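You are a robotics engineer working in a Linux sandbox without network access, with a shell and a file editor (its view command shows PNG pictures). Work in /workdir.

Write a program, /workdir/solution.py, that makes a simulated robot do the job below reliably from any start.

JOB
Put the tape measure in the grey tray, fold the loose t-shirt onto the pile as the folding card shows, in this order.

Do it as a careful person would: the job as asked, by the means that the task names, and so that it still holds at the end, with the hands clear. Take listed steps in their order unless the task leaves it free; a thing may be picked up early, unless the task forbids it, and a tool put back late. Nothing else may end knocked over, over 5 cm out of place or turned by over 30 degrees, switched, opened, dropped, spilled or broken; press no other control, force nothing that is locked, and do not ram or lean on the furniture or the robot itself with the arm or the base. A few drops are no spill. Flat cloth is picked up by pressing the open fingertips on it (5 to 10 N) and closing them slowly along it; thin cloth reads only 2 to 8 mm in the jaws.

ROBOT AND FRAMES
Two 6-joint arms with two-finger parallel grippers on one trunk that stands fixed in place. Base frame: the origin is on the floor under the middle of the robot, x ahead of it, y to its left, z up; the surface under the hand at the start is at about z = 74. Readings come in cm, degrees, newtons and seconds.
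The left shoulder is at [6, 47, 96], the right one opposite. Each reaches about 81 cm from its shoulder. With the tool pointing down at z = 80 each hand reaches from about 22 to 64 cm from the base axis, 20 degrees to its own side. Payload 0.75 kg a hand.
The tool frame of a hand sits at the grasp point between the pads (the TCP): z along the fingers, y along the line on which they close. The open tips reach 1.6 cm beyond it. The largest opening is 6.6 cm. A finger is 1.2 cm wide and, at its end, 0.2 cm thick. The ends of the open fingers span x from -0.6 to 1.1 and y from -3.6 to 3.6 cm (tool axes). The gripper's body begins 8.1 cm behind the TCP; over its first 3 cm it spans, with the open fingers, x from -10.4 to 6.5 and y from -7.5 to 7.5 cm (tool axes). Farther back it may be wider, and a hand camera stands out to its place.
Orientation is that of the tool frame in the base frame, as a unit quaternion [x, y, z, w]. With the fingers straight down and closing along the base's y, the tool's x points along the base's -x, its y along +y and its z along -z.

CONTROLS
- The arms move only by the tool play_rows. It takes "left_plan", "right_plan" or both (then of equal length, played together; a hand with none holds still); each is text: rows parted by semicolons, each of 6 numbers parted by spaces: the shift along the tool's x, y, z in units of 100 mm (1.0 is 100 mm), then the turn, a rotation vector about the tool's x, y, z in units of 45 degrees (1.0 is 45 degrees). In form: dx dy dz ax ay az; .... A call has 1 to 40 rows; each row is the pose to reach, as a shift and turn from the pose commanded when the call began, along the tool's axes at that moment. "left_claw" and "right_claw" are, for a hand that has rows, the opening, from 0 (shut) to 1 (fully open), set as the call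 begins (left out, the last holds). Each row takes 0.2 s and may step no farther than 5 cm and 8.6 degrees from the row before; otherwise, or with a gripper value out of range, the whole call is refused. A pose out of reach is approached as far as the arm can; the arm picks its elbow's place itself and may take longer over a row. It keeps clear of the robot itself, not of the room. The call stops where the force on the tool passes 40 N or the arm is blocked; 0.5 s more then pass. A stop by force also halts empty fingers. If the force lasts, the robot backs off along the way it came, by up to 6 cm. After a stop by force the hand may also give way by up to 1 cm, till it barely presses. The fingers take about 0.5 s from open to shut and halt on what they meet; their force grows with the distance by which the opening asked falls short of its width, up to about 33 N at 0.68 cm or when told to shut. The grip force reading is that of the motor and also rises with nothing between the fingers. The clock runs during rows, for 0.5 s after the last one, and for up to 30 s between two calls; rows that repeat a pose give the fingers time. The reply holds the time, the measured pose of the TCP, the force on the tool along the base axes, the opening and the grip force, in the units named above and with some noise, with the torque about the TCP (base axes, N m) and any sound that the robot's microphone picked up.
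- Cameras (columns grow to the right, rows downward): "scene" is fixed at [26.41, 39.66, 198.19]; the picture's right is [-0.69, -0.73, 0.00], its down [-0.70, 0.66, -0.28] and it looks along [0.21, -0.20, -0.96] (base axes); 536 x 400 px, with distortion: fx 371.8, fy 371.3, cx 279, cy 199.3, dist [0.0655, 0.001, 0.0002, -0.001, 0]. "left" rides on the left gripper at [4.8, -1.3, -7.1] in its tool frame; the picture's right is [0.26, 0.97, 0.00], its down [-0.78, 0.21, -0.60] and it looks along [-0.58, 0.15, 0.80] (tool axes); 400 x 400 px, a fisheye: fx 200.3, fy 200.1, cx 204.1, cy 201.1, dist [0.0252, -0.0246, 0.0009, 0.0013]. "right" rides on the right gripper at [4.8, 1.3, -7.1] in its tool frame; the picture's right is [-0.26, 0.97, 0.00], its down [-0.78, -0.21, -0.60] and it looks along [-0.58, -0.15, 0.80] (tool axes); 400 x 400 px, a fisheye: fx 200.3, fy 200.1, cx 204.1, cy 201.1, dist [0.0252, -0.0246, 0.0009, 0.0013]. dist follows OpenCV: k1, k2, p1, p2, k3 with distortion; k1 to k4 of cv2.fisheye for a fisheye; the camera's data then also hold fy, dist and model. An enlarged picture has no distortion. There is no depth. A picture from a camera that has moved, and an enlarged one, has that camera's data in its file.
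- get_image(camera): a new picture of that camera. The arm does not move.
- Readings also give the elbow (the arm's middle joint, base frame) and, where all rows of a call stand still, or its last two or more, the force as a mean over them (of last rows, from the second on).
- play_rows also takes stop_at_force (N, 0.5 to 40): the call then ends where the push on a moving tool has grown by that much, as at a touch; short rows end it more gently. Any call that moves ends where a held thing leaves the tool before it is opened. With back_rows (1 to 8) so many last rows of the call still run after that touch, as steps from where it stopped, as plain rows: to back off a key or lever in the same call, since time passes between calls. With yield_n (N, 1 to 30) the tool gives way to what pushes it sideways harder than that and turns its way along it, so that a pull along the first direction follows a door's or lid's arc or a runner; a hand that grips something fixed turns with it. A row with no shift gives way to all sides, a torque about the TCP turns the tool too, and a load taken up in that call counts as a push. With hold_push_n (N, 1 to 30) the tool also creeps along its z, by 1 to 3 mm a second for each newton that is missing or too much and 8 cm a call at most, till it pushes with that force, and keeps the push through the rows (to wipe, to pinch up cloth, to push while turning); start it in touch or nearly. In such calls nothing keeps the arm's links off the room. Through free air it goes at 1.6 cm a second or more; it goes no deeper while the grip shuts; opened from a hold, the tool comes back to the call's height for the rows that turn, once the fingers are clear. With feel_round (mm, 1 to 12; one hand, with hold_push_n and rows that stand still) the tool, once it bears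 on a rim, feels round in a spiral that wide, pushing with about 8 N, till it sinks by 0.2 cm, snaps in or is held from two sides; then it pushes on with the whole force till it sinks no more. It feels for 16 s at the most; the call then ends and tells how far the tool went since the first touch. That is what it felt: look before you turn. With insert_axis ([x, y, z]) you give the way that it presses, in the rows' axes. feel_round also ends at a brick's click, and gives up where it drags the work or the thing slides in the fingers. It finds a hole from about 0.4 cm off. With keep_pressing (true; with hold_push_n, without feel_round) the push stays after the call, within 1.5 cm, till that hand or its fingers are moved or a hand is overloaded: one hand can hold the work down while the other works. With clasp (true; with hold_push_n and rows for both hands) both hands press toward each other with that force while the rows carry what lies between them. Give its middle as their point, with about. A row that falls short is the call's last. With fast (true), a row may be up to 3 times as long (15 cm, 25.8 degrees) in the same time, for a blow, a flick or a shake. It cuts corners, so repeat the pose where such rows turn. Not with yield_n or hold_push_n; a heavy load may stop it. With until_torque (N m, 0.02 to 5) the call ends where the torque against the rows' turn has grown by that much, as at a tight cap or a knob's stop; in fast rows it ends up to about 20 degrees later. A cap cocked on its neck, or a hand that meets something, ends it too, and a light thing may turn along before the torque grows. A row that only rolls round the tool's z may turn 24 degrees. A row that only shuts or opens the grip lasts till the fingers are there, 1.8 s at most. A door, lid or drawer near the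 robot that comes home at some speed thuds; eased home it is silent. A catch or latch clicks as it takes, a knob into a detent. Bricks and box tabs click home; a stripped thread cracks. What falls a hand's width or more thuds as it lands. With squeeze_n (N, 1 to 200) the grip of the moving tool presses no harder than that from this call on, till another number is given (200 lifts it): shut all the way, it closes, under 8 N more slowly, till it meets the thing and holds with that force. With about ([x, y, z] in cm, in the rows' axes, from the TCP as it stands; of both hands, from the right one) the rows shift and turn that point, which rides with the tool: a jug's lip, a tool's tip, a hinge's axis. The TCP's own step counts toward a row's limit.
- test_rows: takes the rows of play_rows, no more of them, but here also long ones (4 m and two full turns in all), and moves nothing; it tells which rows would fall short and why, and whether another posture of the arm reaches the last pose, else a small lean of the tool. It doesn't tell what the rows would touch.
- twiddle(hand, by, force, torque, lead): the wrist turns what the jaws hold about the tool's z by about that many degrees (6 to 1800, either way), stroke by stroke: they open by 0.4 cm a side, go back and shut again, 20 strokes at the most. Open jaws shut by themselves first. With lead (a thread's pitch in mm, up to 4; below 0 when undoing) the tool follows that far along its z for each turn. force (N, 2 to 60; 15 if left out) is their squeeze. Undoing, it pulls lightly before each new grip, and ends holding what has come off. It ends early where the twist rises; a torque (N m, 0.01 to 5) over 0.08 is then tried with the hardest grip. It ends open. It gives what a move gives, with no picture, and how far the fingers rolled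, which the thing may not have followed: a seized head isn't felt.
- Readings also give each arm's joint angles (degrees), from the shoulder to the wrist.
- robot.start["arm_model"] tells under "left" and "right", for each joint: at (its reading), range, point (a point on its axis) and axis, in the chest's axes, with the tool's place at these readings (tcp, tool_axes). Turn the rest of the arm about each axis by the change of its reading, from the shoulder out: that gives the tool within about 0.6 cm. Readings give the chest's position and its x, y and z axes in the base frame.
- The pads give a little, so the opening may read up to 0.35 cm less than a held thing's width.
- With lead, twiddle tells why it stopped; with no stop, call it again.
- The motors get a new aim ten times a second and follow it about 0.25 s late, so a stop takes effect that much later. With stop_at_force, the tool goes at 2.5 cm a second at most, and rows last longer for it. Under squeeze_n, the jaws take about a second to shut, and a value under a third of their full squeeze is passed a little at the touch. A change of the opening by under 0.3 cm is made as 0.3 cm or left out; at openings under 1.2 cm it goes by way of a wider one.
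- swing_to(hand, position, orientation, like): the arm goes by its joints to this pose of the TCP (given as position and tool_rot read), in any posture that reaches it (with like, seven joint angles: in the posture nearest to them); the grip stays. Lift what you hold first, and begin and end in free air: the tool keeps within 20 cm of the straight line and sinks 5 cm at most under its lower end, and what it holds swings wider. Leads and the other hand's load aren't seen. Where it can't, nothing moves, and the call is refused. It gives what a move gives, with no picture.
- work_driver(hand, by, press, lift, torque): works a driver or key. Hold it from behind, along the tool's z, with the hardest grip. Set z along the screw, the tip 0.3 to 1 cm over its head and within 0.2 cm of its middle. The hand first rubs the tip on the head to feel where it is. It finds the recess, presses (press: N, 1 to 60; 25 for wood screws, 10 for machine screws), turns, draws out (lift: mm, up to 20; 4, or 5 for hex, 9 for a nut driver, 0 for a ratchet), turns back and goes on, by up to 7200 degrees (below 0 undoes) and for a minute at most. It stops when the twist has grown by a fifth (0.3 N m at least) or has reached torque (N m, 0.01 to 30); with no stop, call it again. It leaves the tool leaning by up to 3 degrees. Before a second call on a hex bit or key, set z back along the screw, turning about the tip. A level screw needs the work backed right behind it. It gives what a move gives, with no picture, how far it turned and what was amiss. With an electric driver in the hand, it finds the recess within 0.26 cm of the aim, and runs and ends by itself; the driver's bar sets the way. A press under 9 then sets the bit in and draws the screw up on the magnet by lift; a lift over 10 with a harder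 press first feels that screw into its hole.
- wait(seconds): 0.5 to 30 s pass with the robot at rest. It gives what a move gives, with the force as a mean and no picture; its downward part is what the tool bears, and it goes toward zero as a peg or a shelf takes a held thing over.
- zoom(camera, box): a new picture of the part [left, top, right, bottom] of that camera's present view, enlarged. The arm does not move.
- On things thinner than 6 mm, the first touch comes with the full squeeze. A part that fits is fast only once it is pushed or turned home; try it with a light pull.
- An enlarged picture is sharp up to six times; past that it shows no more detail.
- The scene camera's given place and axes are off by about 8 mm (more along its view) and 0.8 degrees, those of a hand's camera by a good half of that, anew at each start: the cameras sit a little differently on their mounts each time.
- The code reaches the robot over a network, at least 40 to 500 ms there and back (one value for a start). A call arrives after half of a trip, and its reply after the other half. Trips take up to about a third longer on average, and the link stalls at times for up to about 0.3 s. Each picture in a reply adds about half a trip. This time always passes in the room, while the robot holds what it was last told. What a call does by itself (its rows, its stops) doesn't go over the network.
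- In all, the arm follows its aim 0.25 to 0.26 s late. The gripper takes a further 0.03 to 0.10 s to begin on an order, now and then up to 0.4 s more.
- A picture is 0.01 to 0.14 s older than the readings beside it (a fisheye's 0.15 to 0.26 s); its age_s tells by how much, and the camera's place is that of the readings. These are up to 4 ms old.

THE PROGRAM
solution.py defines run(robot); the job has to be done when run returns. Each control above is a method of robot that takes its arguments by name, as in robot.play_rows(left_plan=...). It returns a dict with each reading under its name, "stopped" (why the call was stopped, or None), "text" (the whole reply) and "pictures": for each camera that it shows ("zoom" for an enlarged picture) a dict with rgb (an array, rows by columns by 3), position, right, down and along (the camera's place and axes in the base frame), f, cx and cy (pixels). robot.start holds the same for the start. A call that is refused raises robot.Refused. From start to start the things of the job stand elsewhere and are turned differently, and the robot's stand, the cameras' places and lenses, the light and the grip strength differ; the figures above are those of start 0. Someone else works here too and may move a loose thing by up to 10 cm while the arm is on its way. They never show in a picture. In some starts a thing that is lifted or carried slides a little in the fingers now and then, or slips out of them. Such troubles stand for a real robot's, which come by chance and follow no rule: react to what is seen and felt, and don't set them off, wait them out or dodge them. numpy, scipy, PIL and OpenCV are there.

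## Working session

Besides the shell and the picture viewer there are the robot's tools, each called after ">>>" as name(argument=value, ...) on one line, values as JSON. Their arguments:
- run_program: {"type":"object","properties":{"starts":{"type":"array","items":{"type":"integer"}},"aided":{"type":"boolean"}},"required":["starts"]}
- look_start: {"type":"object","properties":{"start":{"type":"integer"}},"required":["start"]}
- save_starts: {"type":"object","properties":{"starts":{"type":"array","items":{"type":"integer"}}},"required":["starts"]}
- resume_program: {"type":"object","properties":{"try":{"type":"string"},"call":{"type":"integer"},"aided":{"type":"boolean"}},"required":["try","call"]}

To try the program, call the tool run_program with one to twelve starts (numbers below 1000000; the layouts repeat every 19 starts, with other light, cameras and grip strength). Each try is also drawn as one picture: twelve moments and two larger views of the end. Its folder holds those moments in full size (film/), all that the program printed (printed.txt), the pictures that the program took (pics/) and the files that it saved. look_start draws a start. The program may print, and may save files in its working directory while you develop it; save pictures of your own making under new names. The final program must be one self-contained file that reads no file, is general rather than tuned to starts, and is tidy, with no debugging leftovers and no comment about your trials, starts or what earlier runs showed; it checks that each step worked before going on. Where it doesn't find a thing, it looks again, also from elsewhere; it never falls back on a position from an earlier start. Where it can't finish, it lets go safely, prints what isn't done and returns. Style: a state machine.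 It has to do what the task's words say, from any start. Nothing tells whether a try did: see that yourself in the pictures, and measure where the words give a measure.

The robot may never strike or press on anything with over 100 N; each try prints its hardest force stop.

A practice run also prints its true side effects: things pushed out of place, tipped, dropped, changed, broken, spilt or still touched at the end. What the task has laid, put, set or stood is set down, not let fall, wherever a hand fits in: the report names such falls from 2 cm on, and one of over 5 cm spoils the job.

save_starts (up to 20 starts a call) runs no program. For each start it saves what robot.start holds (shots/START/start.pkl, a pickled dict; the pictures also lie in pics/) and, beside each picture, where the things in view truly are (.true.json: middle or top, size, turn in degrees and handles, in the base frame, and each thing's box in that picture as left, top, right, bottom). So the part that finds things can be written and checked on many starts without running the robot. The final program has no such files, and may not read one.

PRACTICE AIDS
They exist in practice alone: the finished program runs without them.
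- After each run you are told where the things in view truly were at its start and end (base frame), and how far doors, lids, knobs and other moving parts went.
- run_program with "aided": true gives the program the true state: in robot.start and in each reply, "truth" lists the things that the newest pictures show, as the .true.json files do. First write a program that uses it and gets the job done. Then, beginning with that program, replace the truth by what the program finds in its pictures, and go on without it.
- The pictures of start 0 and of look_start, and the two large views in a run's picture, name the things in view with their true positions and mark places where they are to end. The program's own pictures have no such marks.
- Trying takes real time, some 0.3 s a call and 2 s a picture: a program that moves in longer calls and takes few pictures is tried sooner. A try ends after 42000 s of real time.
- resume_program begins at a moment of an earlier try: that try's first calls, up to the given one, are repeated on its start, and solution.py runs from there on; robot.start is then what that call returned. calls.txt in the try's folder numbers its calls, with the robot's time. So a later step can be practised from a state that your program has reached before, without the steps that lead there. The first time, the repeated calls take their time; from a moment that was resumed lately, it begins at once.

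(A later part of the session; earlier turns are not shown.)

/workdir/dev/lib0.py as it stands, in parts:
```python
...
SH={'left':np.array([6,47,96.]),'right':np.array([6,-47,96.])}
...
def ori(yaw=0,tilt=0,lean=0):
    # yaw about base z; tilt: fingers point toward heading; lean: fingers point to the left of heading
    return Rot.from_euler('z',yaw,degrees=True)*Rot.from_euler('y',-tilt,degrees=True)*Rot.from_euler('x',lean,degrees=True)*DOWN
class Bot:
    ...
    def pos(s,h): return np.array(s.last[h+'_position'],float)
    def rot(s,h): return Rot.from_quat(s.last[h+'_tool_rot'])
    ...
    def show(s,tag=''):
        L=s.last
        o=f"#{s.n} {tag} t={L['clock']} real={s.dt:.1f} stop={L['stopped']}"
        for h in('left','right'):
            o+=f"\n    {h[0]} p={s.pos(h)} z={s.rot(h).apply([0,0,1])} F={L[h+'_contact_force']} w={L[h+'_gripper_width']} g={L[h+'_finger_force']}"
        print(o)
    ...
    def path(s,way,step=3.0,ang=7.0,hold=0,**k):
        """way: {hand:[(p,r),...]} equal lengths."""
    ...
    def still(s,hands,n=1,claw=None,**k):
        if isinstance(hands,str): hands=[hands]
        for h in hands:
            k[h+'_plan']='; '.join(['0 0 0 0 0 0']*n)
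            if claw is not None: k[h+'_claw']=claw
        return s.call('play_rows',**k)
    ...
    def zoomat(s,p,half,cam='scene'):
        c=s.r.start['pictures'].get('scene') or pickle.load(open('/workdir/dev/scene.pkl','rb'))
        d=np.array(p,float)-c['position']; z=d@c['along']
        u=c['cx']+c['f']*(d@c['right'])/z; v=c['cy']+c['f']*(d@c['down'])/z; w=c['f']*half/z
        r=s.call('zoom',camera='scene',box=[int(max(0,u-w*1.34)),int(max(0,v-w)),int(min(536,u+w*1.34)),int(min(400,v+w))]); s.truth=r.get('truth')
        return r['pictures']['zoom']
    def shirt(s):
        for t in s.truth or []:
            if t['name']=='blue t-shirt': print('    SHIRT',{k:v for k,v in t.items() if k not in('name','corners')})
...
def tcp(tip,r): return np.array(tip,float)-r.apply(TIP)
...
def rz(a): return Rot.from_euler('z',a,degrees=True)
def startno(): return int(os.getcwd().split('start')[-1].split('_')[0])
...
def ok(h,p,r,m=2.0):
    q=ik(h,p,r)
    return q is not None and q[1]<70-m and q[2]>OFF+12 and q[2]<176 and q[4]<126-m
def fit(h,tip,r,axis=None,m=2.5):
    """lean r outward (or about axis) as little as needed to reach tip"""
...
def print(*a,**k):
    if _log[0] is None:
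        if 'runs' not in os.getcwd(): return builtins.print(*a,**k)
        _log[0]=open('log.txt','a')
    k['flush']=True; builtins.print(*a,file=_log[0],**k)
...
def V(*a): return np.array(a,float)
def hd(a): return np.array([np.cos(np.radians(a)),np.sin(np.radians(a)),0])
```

View /tmp/m.png

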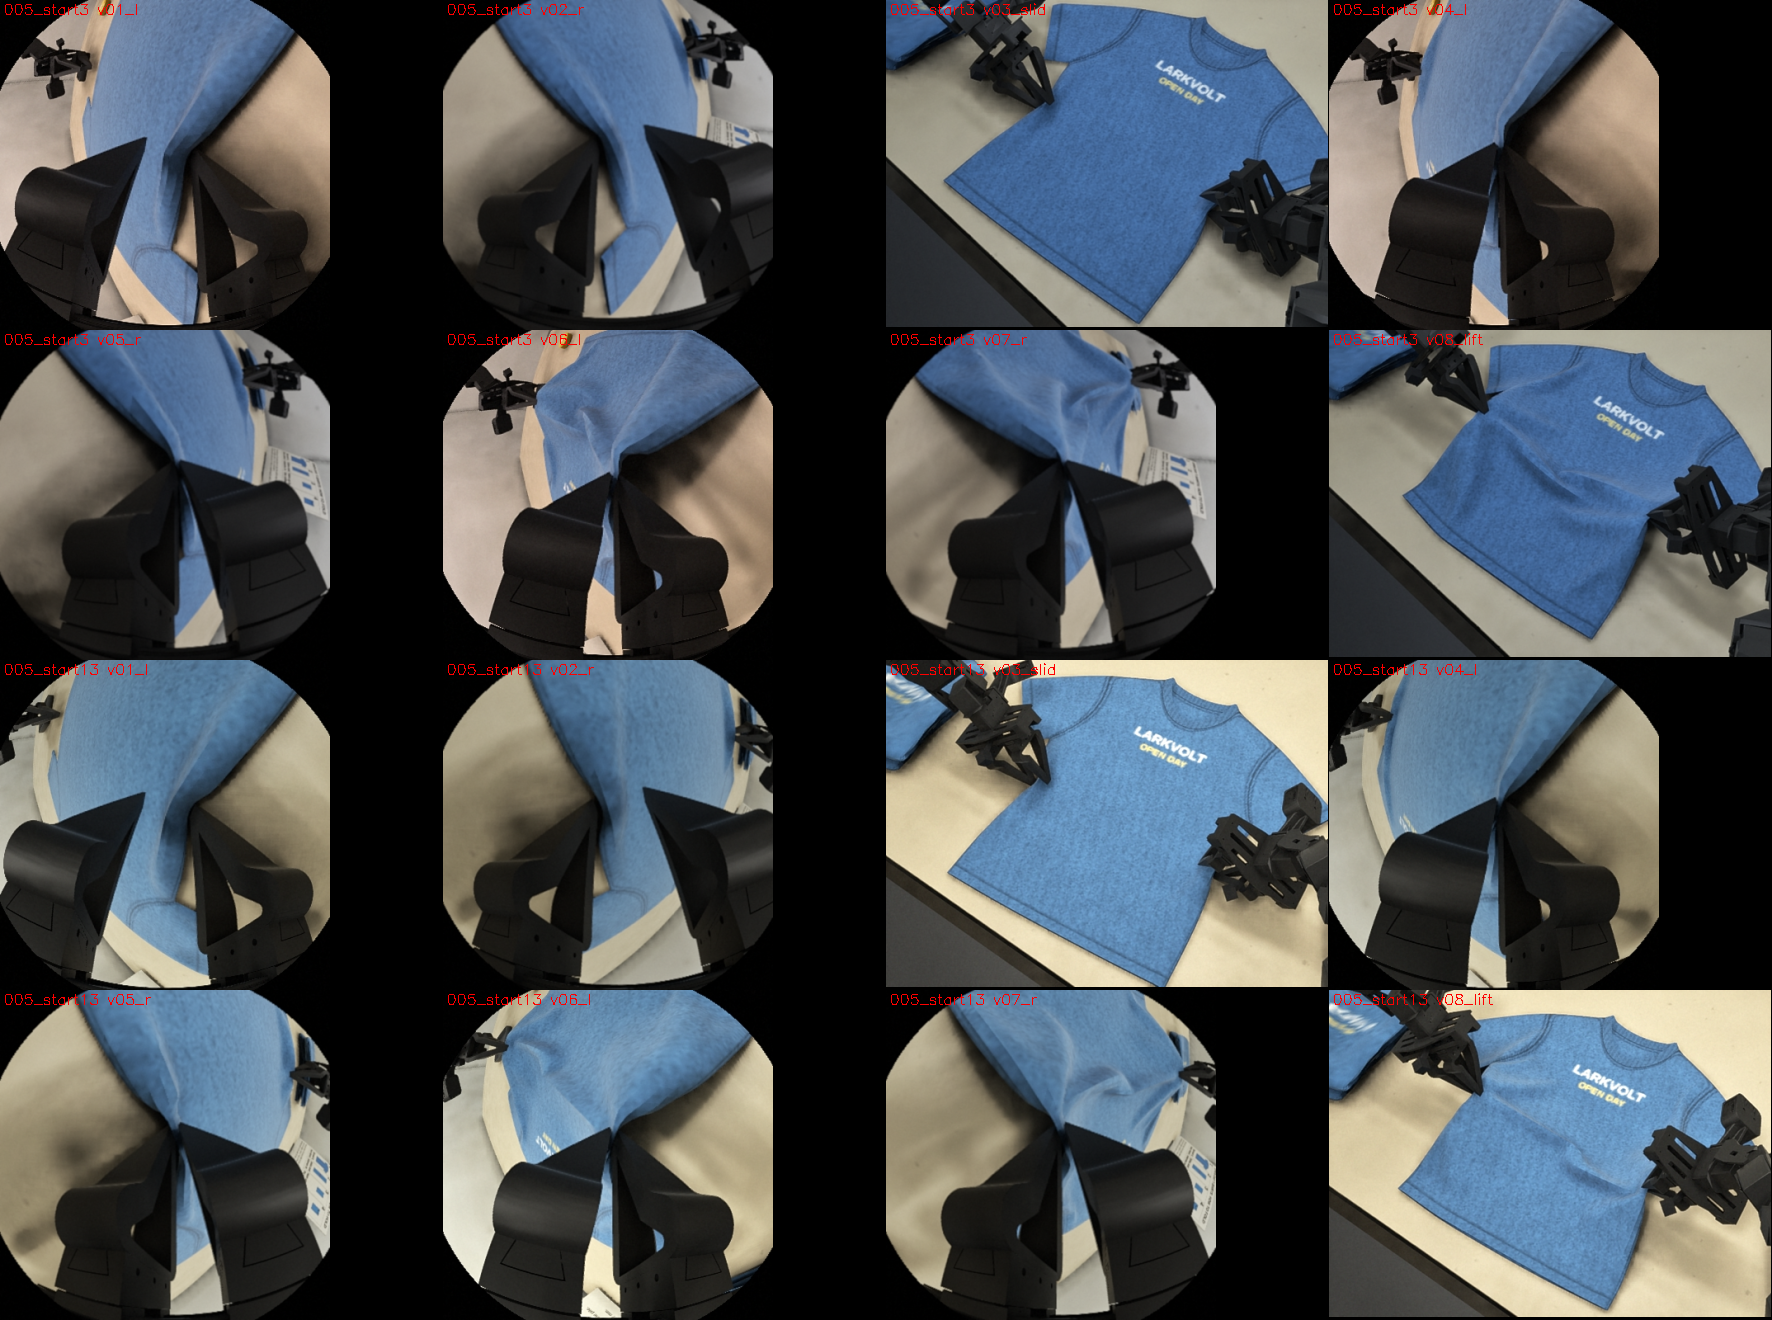

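```bash
cd /workdir; cat dev/fake.py; cat > dev/lib1.py <<'E'
from lib0 import *
B=['left','right']; SG={'left':1,'right':-1}; TZ=74.0; UP=V(0,0,1)
def grip(head,slope,roll): return ori(head,slope)*rz(roll)
def at(p,z): return V(p[0],p[1],z)
def ang(v): return np.degrees(np.arctan2(v[1],v[0]))
def wrap(a): return (a+180)%360-180
def both(b,way,**k):
    k.setdefault('step',4.0); k.setdefault('ang',8.4)
    return b.tips({h:[(p,fit(h,p,r)) for p,r in way[h]] for h in way},**k)
def quick(b,way,**k): return both(b,way,step=11,ang=20,fast=True,**k)
def claws(hands,w): return {h+'_claw':w/6.6 for h in hands}
def thing(b,name): return [t for t in b.truth if t['name']==name][0]
class Frame:
    def __init__(s,o,a): s.o=at(o,TZ); s.a=a
    def __call__(s,u,t,z=0): return s.o+hd(s.a)*u+hd(s.a+90)*t+UP*z
    def inv(s,p): d=np.asarray(p)-s.o; return d@hd(s.a),d@hd(s.a+90)
    def __repr__(s): return f'Frame({s.o[:2]},{s.a:.1f})'
def frame2(p,mp,q,mq):
    a=ang(V(*q)-V(*p))-ang(V(*mq)-V(*mp)); f=Frame(V(0,0,0),a)
    return Frame((V(*p)+V(*q))/2-f(*((V(*mp)+V(*mq))/2)),a)
def level(h,p,yaw):
    for t in range(0,50,2):
        for sg in(1,-1):
            r=ori(yaw,sg*t)
            if ok(h,tcp(p,r),r,2.5): return r
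    print('NOLEVEL',h,p); return fit(h,p,ori(yaw))
def slide(b,f0,f1,pts,mid=None,push=4,z=0.9,w=5):
    """press on material points and take frame f0 to f1; mid: extra shift at fractions"""
    c=np.mean(list(pts.values()),0); da=wrap(f1.a-f0.a); n=max(2,int(abs(da)/10)+1)
    def F(u):
        a=f0.a+da*u; cc=f0(*c)*(1-u)+f1(*c)*u+(0 if mid is None else mid(u))
        return Frame(cc-Frame(V(0,0,0),a)(*c),a)
    us=np.linspace(0,1,n+1); yaw={}
    for h in pts:
        u=max(us,key=lambda u:np.linalg.norm((F(u)(*pts[h])-SH[h])[:2])); yaw[h]=ang(F(u)(*pts[h])-SH[h])-da*u
    P=lambda h,u,zz:(F(u)(*pts[h],zz),level(h,F(u)(*pts[h],z),yaw[h]+da*u))
    quick(b,{h:[P(h,0,8)] for h in pts},**claws(pts,w))
    b.tips({h:[P(h,0,z)] for h in pts},step=3)
    b.still(list(pts),4,hold_push_n=push); b.show('press')
    zz={h:b.tip(h)[2]-TZ for h in pts}
    b.tips({h:[P(h,u,zz[h]) for u in us[1:]] for h in pts},step=1.6,ang=6,hold_push_n=push); b.show('slid')
    b.path({h:[(b.pos(h)+UP*7,None)] for h in pts},step=3.5)
def grab(b,g,kind,slope=40,depth=3.0,back=1.0,w=3.0):
    """g: {hand:(edge point, heading, roll)}"""
    R={h:grip(a,slope,ro) for h,(p,a,ro) in g.items()}
    if kind=='scoop':
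        def T(h,f,z):
            lo=min((V(0.25,sg*(w/2+.1),1.6) for sg in(1,-1)),key=lambda v:R[h].apply(v)[2])
            return (at(g[h][0],TZ+z)+hd(g[h][1])*f-R[h].apply(lo),R[h])
        b.path({h:[T(h,-1.8,7)] for h in g},step=11,ang=20,fast=True,**claws(g,w))
        b.path({h:[T(h,-1.8,0.4)] for h in g},step=2.5)
        k={}
        if len(g)==1: h=list(g)[0]; k['insert_axis']=[float(x) for x in R[h].inv().apply([0,0,-1])]
        b.still(list(g),4,hold_push_n=3,**k); b.show('push')
        b.path({h:[(b.pos(h)+hd(g[h][1])*(depth-(b.pos(h)-T(h,0,0)[0])@hd(g[h][1])),None)] for h in g},step=1.0,hold_push_n=3,**k); b.show('slide')
        b.still(list(g),1,claw=0); b.show('close')
    else:
        w=4.0; tg={h:(p+hd(a)*(depth-1.9),fit(h,at(p+hd(a)*(depth-1.9),TZ),grip(a,0,ro))) for h,(p,a,ro) in g.items()}
        quick(b,{h:[(at(tg[h][0],TZ+7),tg[h][1])] for h in g},**claws(g,w))
        b.tips({h:[(at(tg[h][0],TZ+0.8),tg[h][1])] for h in g},step=2.5)
        b.still(list(g),4,hold_push_n=7); b.show('push')
        b.still(list(g),1,claw=0,hold_push_n=7); b.show('close')
    held={h:b.tip(h) for h in g}
    both(b,{h:[(at(held[h],TZ+3.0)-hd(g[h][1])*(back if kind=='scoop' else 0),R[h])] for h in g},step=2,ang=12,fast=True,**claws(g,0)); b.show('raised')
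    return all(b.last[h+'_gripper_width']>0.07 for h in g)
def letgo(b,heads,w=1.8,out=4.5):
    b.still(list(heads),1,claw=w/6.6)
    b.path({h:[(b.pos(h)-hd(a)*out+UP*2.0,None),(b.pos(h)-hd(a)*(out+1)+UP*9,None)] for h,a in heads.items()},step=3.5); b.show('off')
def arc(b,ends,heads,roll,slope=40,k=0.75,start=0,n=8):
    """take the tips over to ends, rolling from roll[h][0] to roll[h][1]"""
    way={}
    for h,e in ends.items():
        p=b.tip(h); r=np.linalg.norm((e-p)[:2])/2; way[h]=[]
        for u in np.arange(1,n+1)/n:
            c=(1-np.cos(np.pi*u))/2; q=p+(e-p)*c
            q[2]=max(q[2],TZ+r*k*np.sin(np.pi*u)) if not start else q[2]+start*np.sin(np.pi*u)*r
            way[h].append((q,grip(heads[h][0]+(heads[h][1]-heads[h][0])*u,slope,roll[h][0]+(roll[h][1]-roll[h][0])*u)))
    both(b,way,step=3.5,ang=13,fast=True); b.show('arc')
def park(b):
    """park the hands where they hide least of the table"""
    c=np.array(b.r.start['pictures']['scene']['position']); way={}
    for h in B:
        sg=SG[h]; side=c[1]*sg
        a=75 if side>10 else 25
        p=SH[h]+hd(a*sg)*27+UP*2
        up=at(b.tip(h),max(90,b.tip(h)[2]))
        way[h]=[(up,b.rot(h)),(SH[h]+hd(-20*sg)*30+UP*2,ori(-20*sg)),(p,ori(a*sg))]
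    quick(b,way)
def unpark(b,hands=B):
    quick(b,{h:[(SH[h]+hd(-35*SG[h])*34-UP*2,ori(-35*SG[h]))] for h in hands})
def snap(b,tag,c=(48,10,74),half=38):
    p=b.zoomat(c,half); b.shirt(); b.k=getattr(b,'k',0)+1
    cv2.imwrite(f'v{b.k:02d}_{tag}.png',p['rgb'][:,:,::-1])
    pickle.dump(dict(pic=p,truth=b.truth,last={k:v for k,v in b.last.items() if k not in('pictures','truth')}),open(f'v{b.k:02d}_{tag}.pkl','wb'))
    return p
E
cat > solution.py <<'E'
import sys; sys.path.insert(0,'/workdir/dev')
from lib1 import *
S,P='scoop','pinch'
VAR={0:(S,S,S,'T1'),1:(S,S,S,'T3'),3:(P,P,P,'T1p'),5:(P,S,S,'T1h'),6:(S,P,S,'T3p'),7:(P,P,S,'T3'),8:(S,S,P,'T1h'),9:(P,S,S,'T2p'),10:(S,P,S,'T1'),12:(P,P,S,'T1p'),13:(S,S,S,'T3h'),17:(P,S,S,'T3p')}
def run(robot):
    v=startno(); b=Bot(robot); g1,g2,g3,T=VAR[v]; print(time.ctime(),VAR[v])
    def see(tag,free=True):
        if free: park(b)
        snap(b,tag)
        if free: unpark(b)
        t=thing(b,'blue t-shirt'); return [V(*p) for p in t['own_corners']],V(*t['neck'])
    def take(g,kind,**k):
        if grab(b,g,kind,**k): return True
        print('MISSED'); snap(b,'missed'); letgo(b,{h:g[h][1] for h in g},w=3)
        return grab(b,g,P,depth=4.0)
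    C,N=see('start')
    tape=V(*thing(b,'tape measure')['centre']); tray=V(*thing(b,'grey tray')['centre'])
    piles=[t for t in b.truth if t['name']=='folded blue t-shirt']; pile=max(piles,key=lambda t:t['centre'][2])
    r=ori(45)
    quick(b,{'right':[(at(tape,81),r)]},right_claw=1); both(b,{'right':[(at(tape,77.5),r)]},hold=1); both(b,{'right':[(at(tape,74.5),r)]},step=1.5)
    b.still('right',1,claw=0); b.show('tape'); z=b.tip('right')[2]
    both(b,{'right':[(at(tape,80),r),(at(tray,80),r)]},hold=1); both(b,{'right':[(at(tray,z+0.5),r)]},step=1.5); b.still('right',1,claw=0.9); b.show('put')
    both(b,{'right':[(at(tray,86),r)]})
    # turn the shirt crosswise
    f=frame2((C[0]+C[1])/2,(0,0),N,(43.5,0)); print(f)
    slide(b,f,Frame(V(54,-15,0),90),{'left':(31,12),'right':(13,-3)},mid=lambda u:V(0,np.interp(u,[0,.28,.55,1],[0,-3,2,0]),0))
    C,N=see('cross'); f=frame2((C[0]+C[1])/2,(0,0),N,(43.5,0)); print(f)
    # flip
    def side(C,f,hem,cuff):
        return {'left':(C[cuff]+hd(f.a-58)*2.8,f.a-180+32,-90),'right':(C[hem]+hd(f.a-90)*2.2,f.a,90)}
    def rolls(g,m):
        return {h:(p,a,-90*np.sign(hd(a)@np.cross(UP,m))) for h,(p,a,ro) in g.items()}
    g=rolls(side(C,f,0,3),V(1,0,0)); print(g)
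    if not take(g,g1): return
    snap(b,'held1')
    mat={h:f.inv(b.tip(h)) for h in B}; print('mat',mat)
    y={'right':-14+mat['right'][0],'left':-14+mat['left'][0]+0.5}; dt=mat['left'][1]-mat['right'][1]
    def W(x,z,d,ro,slope=45,hl=-90,hr=90):
        return {'left':(V(x,y['left'],z),grip(hl,slope,g['left'][2]*ro)),'right':(V(x-dt*np.cos(np.radians(d)),y['right'],z-dt*np.sin(np.radians(d))),grip(hr,slope,g['right'][2]*ro))}
    def mv(*ps,**k): both(b,{h:[p[h] for p in ps] for h in B},**k)
    x0=b.tip('left')[0]
    mv(W(x0+1,86,140,.55,40,-65),W(x0,100,115,.3,45,-75),W(26,114,100,.1,50,-85),W(21,125,90,0,55),step=4.5); b.show('up'); snap(b,'hang')
    mv(W(25,122,90,0,55),W(35,112,85,-.05,50),W(50,99,70,-.2,45,-80,85),W(63,88,50,-.4,45,-70,75),W(71,83,35,-.55,45,-60,70),step=3.5); b.show('laid')
    C,N=see('laid',False); f=frame2(C[1],(0,16.65),N,(43.5,0)); print(f)
    cur={h:f.inv(b.tip(h)) for h in B}; print('cur',cur)
    ends={h:f(mat[h][0]+(.3 if h=='left' else -.3),-(18.9-mat[h][1]+0.6),2.0) for h in B}
    arc(b,ends,{'left':(-60,-80),'right':(70,85)},{h:(-.55*g[h][2],g[h][2]) for h in B},k=.8,n=6); snap(b,'far')
    letgo(b,{'left':-80,'right':85})
    C,N=see('fold1'); f=frame2(C[1],(0,16.65),N,(43.5,0)); print(f)
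    # near side
    g=rolls(side(C,f,1,2),V(1,0,0))
    if not take(g,g2): return
    C,N=see('held2',False); mat={h:f.inv(b.tip(h)) for h in B}; print('mat',mat)
    ends={h:f(mat[h][0],18.9-mat[h][1]+0.6,2.2) for h in B}
    arc(b,ends,{'left':(g['left'][1],-85),'right':(g['right'][1],88)},{h:(g[h][2],-g[h][2]) for h in B}); snap(b,'near')
    letgo(b,{'left':-85,'right':88})
    C,N=see('fold2'); f=frame2((C[0]+C[1])/2,(0,0),N,(43.5,0)); print(f)
    slide(b,f,Frame(V(30,4,0),0),{'left':(29,4.5),'right':(10,-4.5)},z=1.4)
    C,N=see('along'); f=frame2((C[0]+C[1])/2,(0,0),N,(43.5,0)); print(f)
    # hem
    g=rolls({'left':(f(2.5,9.6),f.a-90,0),'right':(f(2.5,-9.6),f.a+90,0)},hd(f.a))
    if not take(g,g3): return
    snap(b,'held3'); mat={h:f.inv(b.tip(h)) for h in B}; print('mat',mat)
    def H(x,z,ro): return {h:(V(x,4+mat[h][1],z),grip(-90*SG[h],42,g[h][2]*ro)) for h in B}
    x0=f(2.5,0)[0]
    mv(H(x0-1,84,.55),H(28,93,.3),H(28,99,.15),step=3.5,ang=12,fast=True); b.show('up')
    C,N=see('hemup',False); a=ang(N-(b.tip('left')+b.tip('right'))/2); f=Frame(N-hd(a)*43.5,a); print(f)
    ends={h:f(43-mat[h][0],mat[h][1],2.6) for h in B}
    way={}
    for h in B:
        p=b.tip(h); way[h]=[(p+(ends[h]-p)*V(u,u,w_),grip(a-90*SG[h],42,g[h][2]*ro)) for u,w_,ro in((.25,.15,-.1),(.55,.38,-.4),(.8,.65,-.7),(.95,.88,-.95),(1,1,-1))]
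    both(b,way,step=3,ang=12,fast=True); b.show('hem'); snap(b,'hem')
    letgo(b,{h:a-90*SG[h] for h in B})
    C,N=see('fold3'); t=thing(b,'blue t-shirt'); print(t)
    # turn over
    L=22.0; f=Frame(N-hd(a)*L,a); pc=V(*pile['centre']); pa=pile['yaw']+90; top=pile['foot_top_z'][1]; print('pile',pc,pa,top,f)
    kind=P if 'p' in T else S
    if T[:2]=='T1': e,head,span,out=f(-0.3,0),a,L,pa+180
    elif T[:2]=='T2': e,head,span,out=f(L,0),a+180,L,pa
    else: e,head,span,out=f(L/2,9.6),a-90,19,pa-90
    if T[:2]=='T2':
        f2=Frame(V(26,18,0),0); slide(b,f,f2,{'left':(15,5),'right':(5,-6)},z=2); C,N=see('moved'); e=N; head=180
    if 'h' in T:
        q=f(13,-5,1.8); r=level('right',q,ang(q-SH['right'])); r=fit('right',q,ori(ang(q-SH['right']),25))
        quick(b,{'right':[(q+UP*7,r)]},right_claw=.5); both(b,{'right':[(q,r)]},step=2.5); b.still('right',4,hold_push_n=4); b.show('hold')
    else: quick(b,{'right':[(V(30,-35,96),ori(25))]})
    ro={'T1':90,'T2':90,'T3':90}[T[:2]]
    okk=grab(b,{'left':(e,head,ro)},kind,depth=4.5,w=4.0,back=0,slope=45 if T[:2]!='T2' else 10); snap(b,'held4'); b.cam('left')
    if 'h' in T: quick(b,{'right':[(b.tip('right')+UP*8,b.rot('right')),(V(30,-35,96),ori(25))]})
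    if not okk: return
    p=b.tip('left'); d=hd(head); l=span-2.5; hz=top+l+3.5
    both(b,{'left':[(at(p+d*2,TZ+9),grip(head,25 if T[:2]!='T2' else 5,ro)),(at(p+d*6,TZ+17),grip(head,10 if T[:2]!='T2' else 0,ro)),(at(p+d*7,hz),grip(head,0,ro))]},step=3.5); b.show('hang'); snap(b,'hang2')
    o=hd(out); st=pc-o*(span/2+1.5); en=pc+o*(span/2-2.0)
    r0=grip(head,0,ro); r1=grip(out+180,0,-ro)
    y0=wrap(ang(r0.apply([-1,0,0]))); y1=wrap(ang(r1.apply([-1,0,0]))); print('yaws',y0,y1)
    if T[:2]=='T3': y1=y0+wrap(y1-y0)
    p=b.tip('left')
    both(b,{'left':[(p+(at(st,hz)-p)*u,ori(y0+(y1-y0)*u)) for u in np.arange(1,7)/6]},step=4,ang=12,fast=True); b.show('over'); snap(b,'over',(45,35,84),30)
    lam=45
    while lam>0:
        r=grip(out+180,lam,-ro); tp=at(en,top+2.5); wv=tcp(tp,r)-r.apply([0,0,20])-SH['left']
        if np.hypot(*wv[:2])>17 and ok('left',tcp(tp,r),r,2.5): break
        lam-=5
    print('lam',lam)
    way=[(at(st+(en-st)*u,top+2.5+(l-2)*w_),grip(out+180,lam*u,-ro)) for u,w_ in((.12,1),(.4,.75),(.7,.45),(.9,.18),(1,0))]
    both(b,{'left':way},step=2.5); b.show('down'); snap(b,'down',(45,40,80),24); b.cam('left')
    letgo(b,{'left':out+180},w=2.6,out=4)
    park(b); snap(b,'end',(45,45,78),20); print(thing(b,'blue t-shirt')); print(time.ctime())
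E
```

```text
"""Kinematic stand-in that runs solution.py without physics, to catch errors and joint-limit trouble."""
import sys,os,pickle,copy,importlib.util,numpy as np
sys.path.insert(0,'/workdir/dev')
import lib0
from lib0 import Rot,ik
class Fake:
    class Refused(Exception): pass
    def __init__(s,n):
        s.start=pickle.load(open(f'/workdir/shots/{n%19}/start.pkl','rb')); s.cur=dict(s.start); s.n=0
        import json; s.cur['truth']=json.load(open(f'/workdir/shots/{n%19}/pics/000_scene.true.json'))['things']
    def play_rows(s,**k):
        s.n+=1; c=dict(s.cur); c['pictures']={}; N=set()
        for h in('left','right'):
            if h+'_claw' in k: c[h+'_gripper_width']=max(0.3,k[h+'_claw']*6.6)
            if h+'_plan' not in k: continue
            rows=np.array([[float(x) for x in r.split()] for r in k[h+'_plan'].split(';')]); N.add(len(rows)); assert len(rows)<=40
            p0=np.array(c[h+'_position']); r0=Rot.from_quat(c[h+'_tool_rot']); pp,rp=p0,r0; f=3 if k.get('fast') else 1; qp=ik(h,p0,r0); warn=set()
            for i,row in enumerate(rows):
                p=p0+r0.apply(row[:3]*10); r=r0*Rot.from_rotvec(row[3:]*45,degrees=True)
                assert np.linalg.norm(p-pp)<=5*f+1e-6,('step',s.n,h,np.linalg.norm(p-pp)); assert np.degrees((rp.inv()*r).magnitude())<=8.6*f+1e-6,('turn',s.n,h)
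                q=ik(h,p,r)
                if q is None: warn.add('far')
                else:
                    if q[1]>70: warn.add('shoulder')
                    if q[4]>126: warn.add('pitch')
                    if q[4]<12: warn.add('singular')
                    if abs(q[3])>165: warn.add('roll1')
                    if qp is not None and abs(q[5]-qp[5])>180: warn.add('roll2')
                pp,rp,qp=p,r,q
            if warn: sys.stderr.write(f'call {s.n} {h} {warn} end {pp.round(1)}\n')
            c[h+'_position']=list(pp); c[h+'_tool_rot']=list(rp.as_quat())
        assert len(N)==1; c['clock']=round(c['clock']+0.2*N.pop()+0.7,1); s.cur=c; return c
    def get_image(s,camera): s.n+=1; return dict(s.cur,pictures={camera:s.start['pictures'][camera]})
    def zoom(s,camera,box): s.n+=1; return dict(s.cur,pictures={'zoom':s.start['pictures'][camera]})
    def wait(s,seconds): s.n+=1; return s.cur
    def test_rows(s,**k): return dict(s.cur)
if __name__=='__main__':
    for n in map(int,sys.argv[1:]):
        os.makedirs(f'/tmp/fake/runs_start{n}',exist_ok=True); os.chdir(f'/tmp/fake/runs_start{n}'); lib0._log[0]=open('log.txt','w')
        sp=importlib.util.spec_from_file_location('sol','/workdir/solution.py'); m=importlib.util.module_from_spec(sp); sp.loader.exec_module(m)
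        f=Fake(n); sys.stderr.write(f'--- {n}\n'); m.run(f); sys.stderr.write(f'    clock {f.cur["clock"]}\n')
```

```bash
cd /workdir; sed -i "s/ro={'T1':90,'T2':90,'T3':90}/ro={'T1':90,'T2':90,'T3':-90}/" solution.py
cat >> dev/lib1.py <<'E'
if '/tmp/fake' in os.getcwd() or os.environ.get('FAKE'):
    _snap=snap
    def snap(b,tag,c=(48,10,74),half=38):
        p=_snap(b,tag,c,half); t=thing(b,'blue t-shirt')
        def put(f,pts): q=[list(f(*m)) for m in pts]; t['own_corners']=q[:4]; t['neck']=q[4]
        if tag=='start': put(Frame(V(26,6.6,0),6),[(0,16.65),(0,-16.65),(34.2,-25.5),(34.2,25.5),(43.5,0)])
        if tag=='cross': put(Frame(V(54,-15,0),90),[(0,16.65),(0,-16.65),(34.2,-25.5),(34.2,25.5),(43.5,0)])
        if tag=='laid': put(Frame(V(51,-14,0),90),[(0,-16.65),(0,16.65),(34.2,25.5),(34.2,-25.5),(43.5,0)])
        if tag=='fold2': put(Frame(V(51,-14,0),90),[(0,-2),(0,2),(34.2,-6),(34.2,6),(43.5,0)])
        if tag=='along': put(Frame(V(30,4,0),0),[(0,-2),(0,2),(34.2,-6),(34.2,6),(43.5,0)])
        if tag=='hemup': put(Frame(V(12,4,0),0),[(0,-2),(0,2),(34.2,-6),(34.2,6),(43.5,0)])
        if tag=='moved': put(Frame(V(4,18,0),0),[(0,-2),(0,2),(34.2,-6),(34.2,6),(43.5,0)])
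        return p
E
FAKE=1 python3 dev/fake.py 0 1 3 5 6 7 8 9 10 12 13 17; grep -h -E "UNREACH|NOLEVEL|lam|yaws" /tmp/fake/runs_start*/log.txt | sort | uniq -c
```

```text
      2 NOLEVEL right [39.24  4.98 74.9 ]
      1 NOLEVEL right [40.95  1.86 74.9 ]
      1 lam 25
      1 yaws -89.9991476090544 91.0--- 0
call 20 left {'singular', 'roll2'} end [29.8 21.9 83.3]
call 20 right {'roll2'} end [ 39.3 -16.6  83.3]
call 27 left {'roll2'} end [ 21.   20.6 126.2]
call 27 right {'roll2'} end [ 21.  -11.9 119.2]
call 31 left {'roll2'} end [48.7 20.2 77.2]
call 31 right {'roll2'} end [ 55.7 -12.1  77.2]
call 35 left {'roll2'} end [13.1 73.4 99.6]
call 35 right {'roll2'} end [ 30.7 -58.5  99.6]
call 38 left {'singular', 'roll2'} end [26.8 22.9 83.3]
call 38 right {'roll2'} end [ 36.3 -15.6  83.3]
call 45 left {'roll2'} end [53.1 20.  77.4]
call 45 right {'roll2'} end [ 46.2 -11.8  77.4]
call 60 left {'roll2'} end [32.3 15.2 83.3]
call 60 right {'roll2'} end [32.2 -7.2 83.3]
call 67 left {'roll2'} end [ 27.9  11.2 100.4]
call 67 right {'roll2'} end [ 27.9  -3.2 100.4]
call 89 left {'singular'} end [32.  47.1 82.1]
call 92 left {'singular'} end [32.  47.1 82.1]
call 93 left {'singular'} end [27.  47.  91.1]
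    clock 140.3
--- 1
Traceback (most recent call last):
  File "/workdir/dev/fake.py", line 41, in <module>
    f=Fake(n); sys.stderr.write(f'--- {n}\n'); m.run(f); sys.stderr.write(f'    clock {f.cur["clock"]}\n')
                                               ~~~~~^^^
  File "/workdir/solution.py", line 18, in run
    piles=[t for t in b.truth if t['name']=='folded blue t-shirt']; pile=max(piles,key=lambda t:t['centre'][2])
                                                                         ~~~^^^^^^^^^^^^^^^^^^^^^^^^^^^^^^^^^^^
ValueError: max() iterable argument is empty
```

```bash
cd /workdir; cat > /tmp/a.py <<'E'
import sys; sys.path.insert(0,'/workdir/dev')
from lib1 import *
s=pickle.load(open('shots/0/start.pkl','rb'))
for j in s['arm_model']['left']['joints'] if 'joints' in s['arm_model']['left'] else s['arm_model']['left']: print(j)
for name,h,p,a,sl in [('cuff','left',(31,20,75),-58,40),('cuffend','left',(53,20,76),-85,40),('hang','left',(21,20,125),-90,55),('laid','left',(71,20,83),-60,45),('hem','right',(39,-14,75),90,40),('hang','right',(21,-12,118),90,55),('laid','right',(64,-12,78),70,45),('hf','left',(32,13,75),-90,40),('hf','left',(28,11,99),-90,42),('hf','left',(52,11,76),-90,42)]:
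    print(name,h,p)
    for ro in(-90,-45,0,45,90):
        r=grip(a,sl,ro); q=ik(h,tcp(p,r),r); print('   ',ro,None if q is None else q.round())
E
python3 /tmp/a.py
```

```text
at
range
point
axis
slides
tcp
tool_axes
cuff left (31, 20, 75)
    -90 [ -40.   24.  145. -156.   30.   83.]
    -45 [ -40.   24.  145. -157.   29.  128.]
    0 [ -41.   23.  145. -157.   29.  173.]
    45 [ -41.   24.  145. -158.   29. -142.]
    90 [ -42.   24.  145. -158.   30.  -96.]
cuffend left (53, 20, 76)
    -90 [-16.  46.  86. -55.  47.  18.]
    -45 [-16.  45.  86. -55.  47.  63.]
    0 [-16.  45.  87. -56.  47. 108.]
    45 [-16.  45.  88. -56.  46. 154.]
    90 [ -16.   45.   88.  -56.   46. -161.]
hang left (21, 20, 125)
    -90 [-31. -29.  95. -45.  81. -38.]
    -45 [-32. -29.  95. -45.  81.   7.]
    0 [-32. -29.  95. -45.  81.  51.]
    45 [-33. -30.  95. -44.  81.  96.]
    90 [-32. -30.  96. -45.  81. 141.]
laid left (71, 20, 83)
    -90 [-13.  65.  35. -40.  53. -26.]
    -45 [-13.  65.  35. -40.  53.  18.]
    0 [-14.  64.  36. -40.  53.  63.]
    45 [-14.  63.  38. -40.  52. 109.]
    90 [-14.  63.  39. -41.  51. 155.]
hem right (39, -14, 75)
    -90 [ 30.  35. 113.  77.  35. 143.]
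    -45 [  30.   35.  113.   77.   35. -172.]
    0 [  30.   35.  112.   76.   35. -126.]
    45 [ 30.  35. 112.  76.  35. -81.]
    90 [ 30.  36. 112.  76.  35. -36.]
hang right (21, -12, 118)
    -90 [  50.  -24.  106.   39.   58. -139.]
    -45 [ 50. -24. 105.  39.  58. -94.]
    0 [ 49. -24. 105.  39.  58. -49.]
    45 [ 49. -24. 105.  39.  59.  -5.]
    90 [ 49. -24. 105.  39.  59.  40.]
laid right (64, -12, 78)
    -90 [  22.   61.   54.   49.   44. -168.]
    -45 [  22.   61.   53.   49.   45. -123.]
    0 [ 22.  61.  52.  48.  45. -77.]
    45 [ 21.  62.  51.  48.  45. -32.]
    90 [21. 62. 51. 49. 45. 13.]
hf left (32, 13, 75)
    -90 [-37.  31. 124. -93.  31.  49.]
    -45 [-38.  30. 124. -93.  31.  94.]
    0 [-38.  30. 125. -94.  30. 139.]
    45 [ -38.   30.  125.  -95.   30. -175.]
    90 [ -38.   30.  125.  -95.   31. -130.]
hf left (28, 11, 99)
    -90 [-44.  -5. 117. -43.  45. -19.]
    -45 [-44.  -5. 117. -43.  45.  26.]
    0 [-45.  -5. 117. -43.  44.  70.]
    45 [-45.  -6. 118. -43.  44. 115.]
    90 [-45.  -6. 118. -43.  44. 161.]
hf left (52, 11, 76)
    -90 [-25.  51.  76. -55.  48.  12.]
    -45 [-25.  51.  76. -55.  48.  57.]
    0 [-25.  51.  77. -55.  47. 102.]
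    45 [-25.  50.  77. -56.  47. 147.]
    90 [ -25.   50.   78.  -56.   47. -167.]
```

```bash
cd /workdir; cat > /tmp/a.py <<'E'
import sys; sys.path.insert(0,'/workdir/dev')
from lib1 import *
s=pickle.load(open('shots/0/start.pkl','rb'))
for h in B:
    m=s['arm_model'][h]
    for k in m: print(k,np.array(m[k]).round(2).tolist())
d=pickle.load(open('runs/006_start0/data.pkl','rb'))
for e in d:
    if e['kind']=='tip': print(e['hand'],e['q'],ik(e['hand'],e['pos'],Rot.from_quat(e['rot'])).round(1))
E
python3 /tmp/a.py; cat runs/006_start0/log.txt | head -20 | cut -c1-250
```

```text
at [46.16, 28.52, 0.0, 67.02, 0.25, 85.38, 45.75]
range [[-175.0, 175.0], [-104.0, 70.0], [0.0, 0.0], [2.0, 178.0], [-175.0, 175.0], [-105.0, 126.0], [-175.0, 175.0]]
point [[6.0, 47.0, -4.8], [6.0, 47.0, 0.0], [6.0, 47.0, 0.0], [19.55, 32.89, 23.52], [33.33, 18.53, 21.58], [40.23, 11.36, 20.62], [40.08, 11.45, 10.14]]
axis [[0.0, 0.0, -1.0], [0.72, 0.69, 0.0], [0.0, 0.0, 0.0], [0.72, 0.69, 0.0], [-0.69, 0.72, 0.1], [0.72, 0.69, -0.0], [0.01, -0.01, 1.0]]
#1 away t=1.5 real=2 stop=None
    l tip=[33.08 45.02 99.8 ] z=[ 0.   -0.01 -1.  ] F=[5.5, -0.3, 1.0] w=6.59 g=0.1
    r tip=[ 32.96 -44.94 100.08] z=[ 0.    0.01 -1.  ] F=[4.0, -1.0, 0.7] w=6.59 g=0.1
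#6 at t=6.4 real=2 stop=None
    l tip=[31.64 22.06 77.77] z=[ 0.2  -0.74 -0.65] F=[-2.5, 0.6, 5.3] w=0.0 g=25.1
    r tip=[ 32.19 -11.77  79.17] z=[ 0.2   0.73 -0.65] F=[-2.3, -2.9, 3.1] w=0.0 g=25.2
#12 at t=10.9 real=2 stop=None
    l tip=[54.98 19.89 78.1 ] z=[ 0.44 -0.63 -0.64] F=[-5.3, 1.6, 4.2] w=0.0 g=24.9
    r tip=[ 55.12 -11.59  78.99] z=[ 0.43  0.63 -0.64] F=[-5.3, -3.2, 3.6] w=0.0 g=24.8
#18 at t=14.9 real=2 stop=None
    l tip=[46.1  19.97 79.47] z=[ 0.67 -0.49 -0.56] F=[6.5, 0.6, -5.1] w=0.0 g=25.4
    r tip=[ 48.68 -11.27  79.57] z=[ 0.61  0.54 -0.58] F=[4.2, 4.3, -5.4] w=0.0 g=24.9
    left hand out of reach, approached as far as the arm can: row 1 (row 1: joint 4 at its end (1 is at the shoulder); short by 1.0 cm and 1.0 degrees) | right hand out of reach, approached as far as the arm can: row 1 (row 1: joint 4 at its end (1 i
#24 at t=19.2 real=3 stop=None
    l tip=[52.47 20.19 79.01] z=[ 0.68 -0.48 -0.55] F=[-5.2, 1.8, 3.1] w=0.0 g=25.1
    r tip=[51.79 -9.51 80.05] z=[ 0.63  0.55 -0.55] F=[-5.6, -3.6, 1.8] w=0.0 g=25.4
#30 at t=24.1 real=4 stop=None
    l tip=[43.44 20.28 79.39] z=[ 0.49 -0.36 -0.8 ] F=[10.5, 2.1, -2.3] w=0.0 g=25.3
    r tip=[ 47.04 -10.14  79.57] z=[ 0.53  0.48 -0.7 ] F=[5.8, 5.0, -5.5] w=0.0 g=24.8
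    right hand out of reach, approached as far as the arm can: row 1 (row 1: joint 4 at its end (1 is at the shoulder); short by 1.1 cm and 1.0 degrees)Traceback (most recent call last):
  File "/tmp/a.py", line 6, in <module>
    for k in m: print(k,np.array(m[k]).round(2).tolist())
                        ~~~~~~~~~~~~~~~~~~~~^^^
numpy._core._exceptions._UFuncOutputCastingError: Cannot cast ufunc 'multiply' output from dtype('float64') to dtype('bool') with casting rule 'same_kind'
```

```bash
cd /workdir; cat > /tmp/a.py <<'E'
import sys; sys.path.insert(0,'/workdir/dev')
from lib1 import *
d=pickle.load(open('runs/006_start0/data.pkl','rb'))
for e in d:
    if e['kind']=='tip':
        q=ik(e['hand'],e['pos'],Rot.from_quat(e['rot'])); print(e['hand'],e['pos'],e['q'],None if q is None else q.round(1))
E
python3 /tmp/a.py; cat runs/006_start0/log.txt | tail -14 | cut -c1-700; grep -h -c "out of reach" runs/00[45]*/log.txt | tr '\n' ' '; grep -h "out of reach" runs/005*/log.txt | cut -c1-400 | head
```

```text
left [31.37 23.05 79.03] [23.3, 22.9, 0.0, 145.3, 118.9, 43.1, -166.6] [ -23.3   22.8  145.4 -119.    43.1  166.6]
right [ 31.92 -12.75  80.44] [41.8, 23.9, 0.0, 132.8, 128.0, 31.7, -156.1] [  41.7   23.8  132.9  128.1   31.8 -156.1]
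left [54.39 20.73 79.36] [19.0, 38.6, 0.0, 103.0, 100.5, 27.4, -127.0] [ -19.1   38.4  103.2 -100.7   27.2  127.2]
right [ 54.54 -12.45  80.25] [28.8, 41.7, 0.0, 93.6, 95.5, 20.3, -113.2] [  28.7   41.6   93.6   95.3   20.4 -113. ]
left [45.25 20.81 80.57] [32.3, 28.3, 0.0, 129.8, 173.9, 34.0, -142.9] [ -32.3   28.2  129.9 -173.9   34.   142.9]
right [ 47.9  -12.13  80.71] [39.2, 34.4, 0.0, 112.6, 175.4, 21.8, -149.9] [  39.1   34.3  112.8  175.4   21.9 -150. ]
left [51.59 21.04 80.08] [27.1, 34.1, 0.0, 117.9, 166.1, 29.3, -134.5] [ -27.1   34.   118.  -166.1   29.4  134.5]
right [ 50.99 -10.4   81.15] [38.2, 37.9, 0.0, 104.7, 171.9, 19.1, -145.3] [  38.2   37.8  104.8  172.1   19.2 -145.4]
left [42.92 20.87 80.82] [35.0, 21.6, 0.0, 124.6, 166.2, 3.2, -132.5] [ -35.    21.4  124.8 -166.6    3.3  132.8]
right [ 46.43 -10.9   80.87] [41.6, 32.3, 0.0, 108.8, 176.3, 6.7, -145.7] [  41.6   32.2  108.9  176.4    6.8 -145.6]
left [44.21 21.57 81.3 ] [33.8, 21.5, 0.0, 121.5, 174.2, -2.6, -140.2] [-33.8  21.4 121.6   6.7   2.6 -40.7]
right [ 47.87 -11.    82.96] [41.4, 32.2, 0.0, 95.0, 174.7, -21.9, -141.1] [41.4 32.1 95.  -5.4 22.  39.2]
    l tip=[46.1  19.97 79.47] z=[ 0.67 -0.49 -0.56] F=[6.5, 0.6, -5.1] w=0.0 g=25.4
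    r tip=[ 48.68 -11.27  79.57] z=[ 0.61  0.54 -0.58] F=[4.2, 4.3, -5.4] w=0.0 g=24.9
    left hand out of reach, approached as far as the arm can: row 1 (row 1: joint 4 at its end (1 is at the shoulder); short by 1.0 cm and 1.0 degrees) | right hand out of reach, approached as far as the arm can: row 1 (row 1: joint 4 at its end (1 is at the shoulder); short by 2.1 cm and 1.0 degrees)
#24 at t=19.2 real=3 stop=None
    l tip=[52.47 20.19 79.01] z=[ 0.68 -0.48 -0.55] F=[-5.2, 1.8, 3.1] w=0.0 g=25.1
    r tip=[51.79 -9.51 80.05] z=[ 0.63  0.55 -0.55] F=[-5.6, -3.6, 1.8] w=0.0 g=25.4
#30 at t=24.1 real=4 stop=None
    l tip=[43.44 20.28 79.39] z=[ 0.49 -0.36 -0.8 ] F=[10.5, 2.1, -2.3] w=0.0 g=25.3
    r tip=[ 47.04 -10.14  79.57] z=[ 0.53  0.48 -0.7 ] F=[5.8, 5.0, -5.5] w=0.0 g=24.8
    right hand out of reach, approached as far as the arm can: row 1 (row 1: joint 4 at its end (1 is at the shoulder); short by 1.1 cm and 1.0 degrees)
#36 at t=27.7 real=2 stop=None
    l tip=[44.7  21.05 79.84] z=[ 0.47 -0.31 -0.82] F=[-4.9, 0.5, -2.1] w=0.0 g=25.1
    r tip=[ 48.25 -10.51  81.46] z=[ 0.41  0.31 -0.86] F=[-2.5, -2.0, -2.4] w=0.0 g=24.9
    left hand out of reach, approached as far as the arm can: row 1 (row 1: joint 4 at its end (1 is at the shoulder); short by 1.3 cm and 1.0 degrees) | right hand out of reach, approached as far as the arm can: row 1 (row 1: joint 4 at its end (1 is at the shoulder); short by 1.4 cm and 2.0 degrees)
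1 0 2 2 0 0 0 0 1 1 1 0     right hand out of reach, approached as far as the arm can: row 19 (row 19: joint 5 at its end (1 is at the shoulder); short by 0.9 cm and 3.0 degrees)
    right hand out of reach, approached as far as the arm can: row 2 (row 2: joint 2 at its end (1 is at the shoulder); short by 0.0 cm and 0.0 degrees)
    right hand out of reach, approached as far as the arm can: row 9 (row 9: the arm would meet the robot's body; short by 0.9 cm and 0.0 degrees)
    right hand out of reach, approached as far as the arm can: row 2 (row 2: joint 2 at its end (1 is at the shoulder); short by 0.0 cm and 0.0 degrees)
    left hand out of reach, approached as far as the arm can: row 21 (row 21: joint 6 at its end (1 is at the shoulder); short by 0.4 cm and 1.0 degrees)
    left hand out of reach, approached as far as the arm can: row 21 (row 21: joint 6 at its end (1 is at the shoulder); short by 0.5 cm and 1.0 degrees)
    right hand out of reach, approached as far as the arm can: row 9 (row 9: the arm would meet the robot's body; short by 0.8 cm and 0.0 degrees)
    right hand out of reach, approached as far as the arm can: row 20 (row 20: joint 5 at its end (1 is at the shoulder); short by 2.0 cm and 7.0 degrees)
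```

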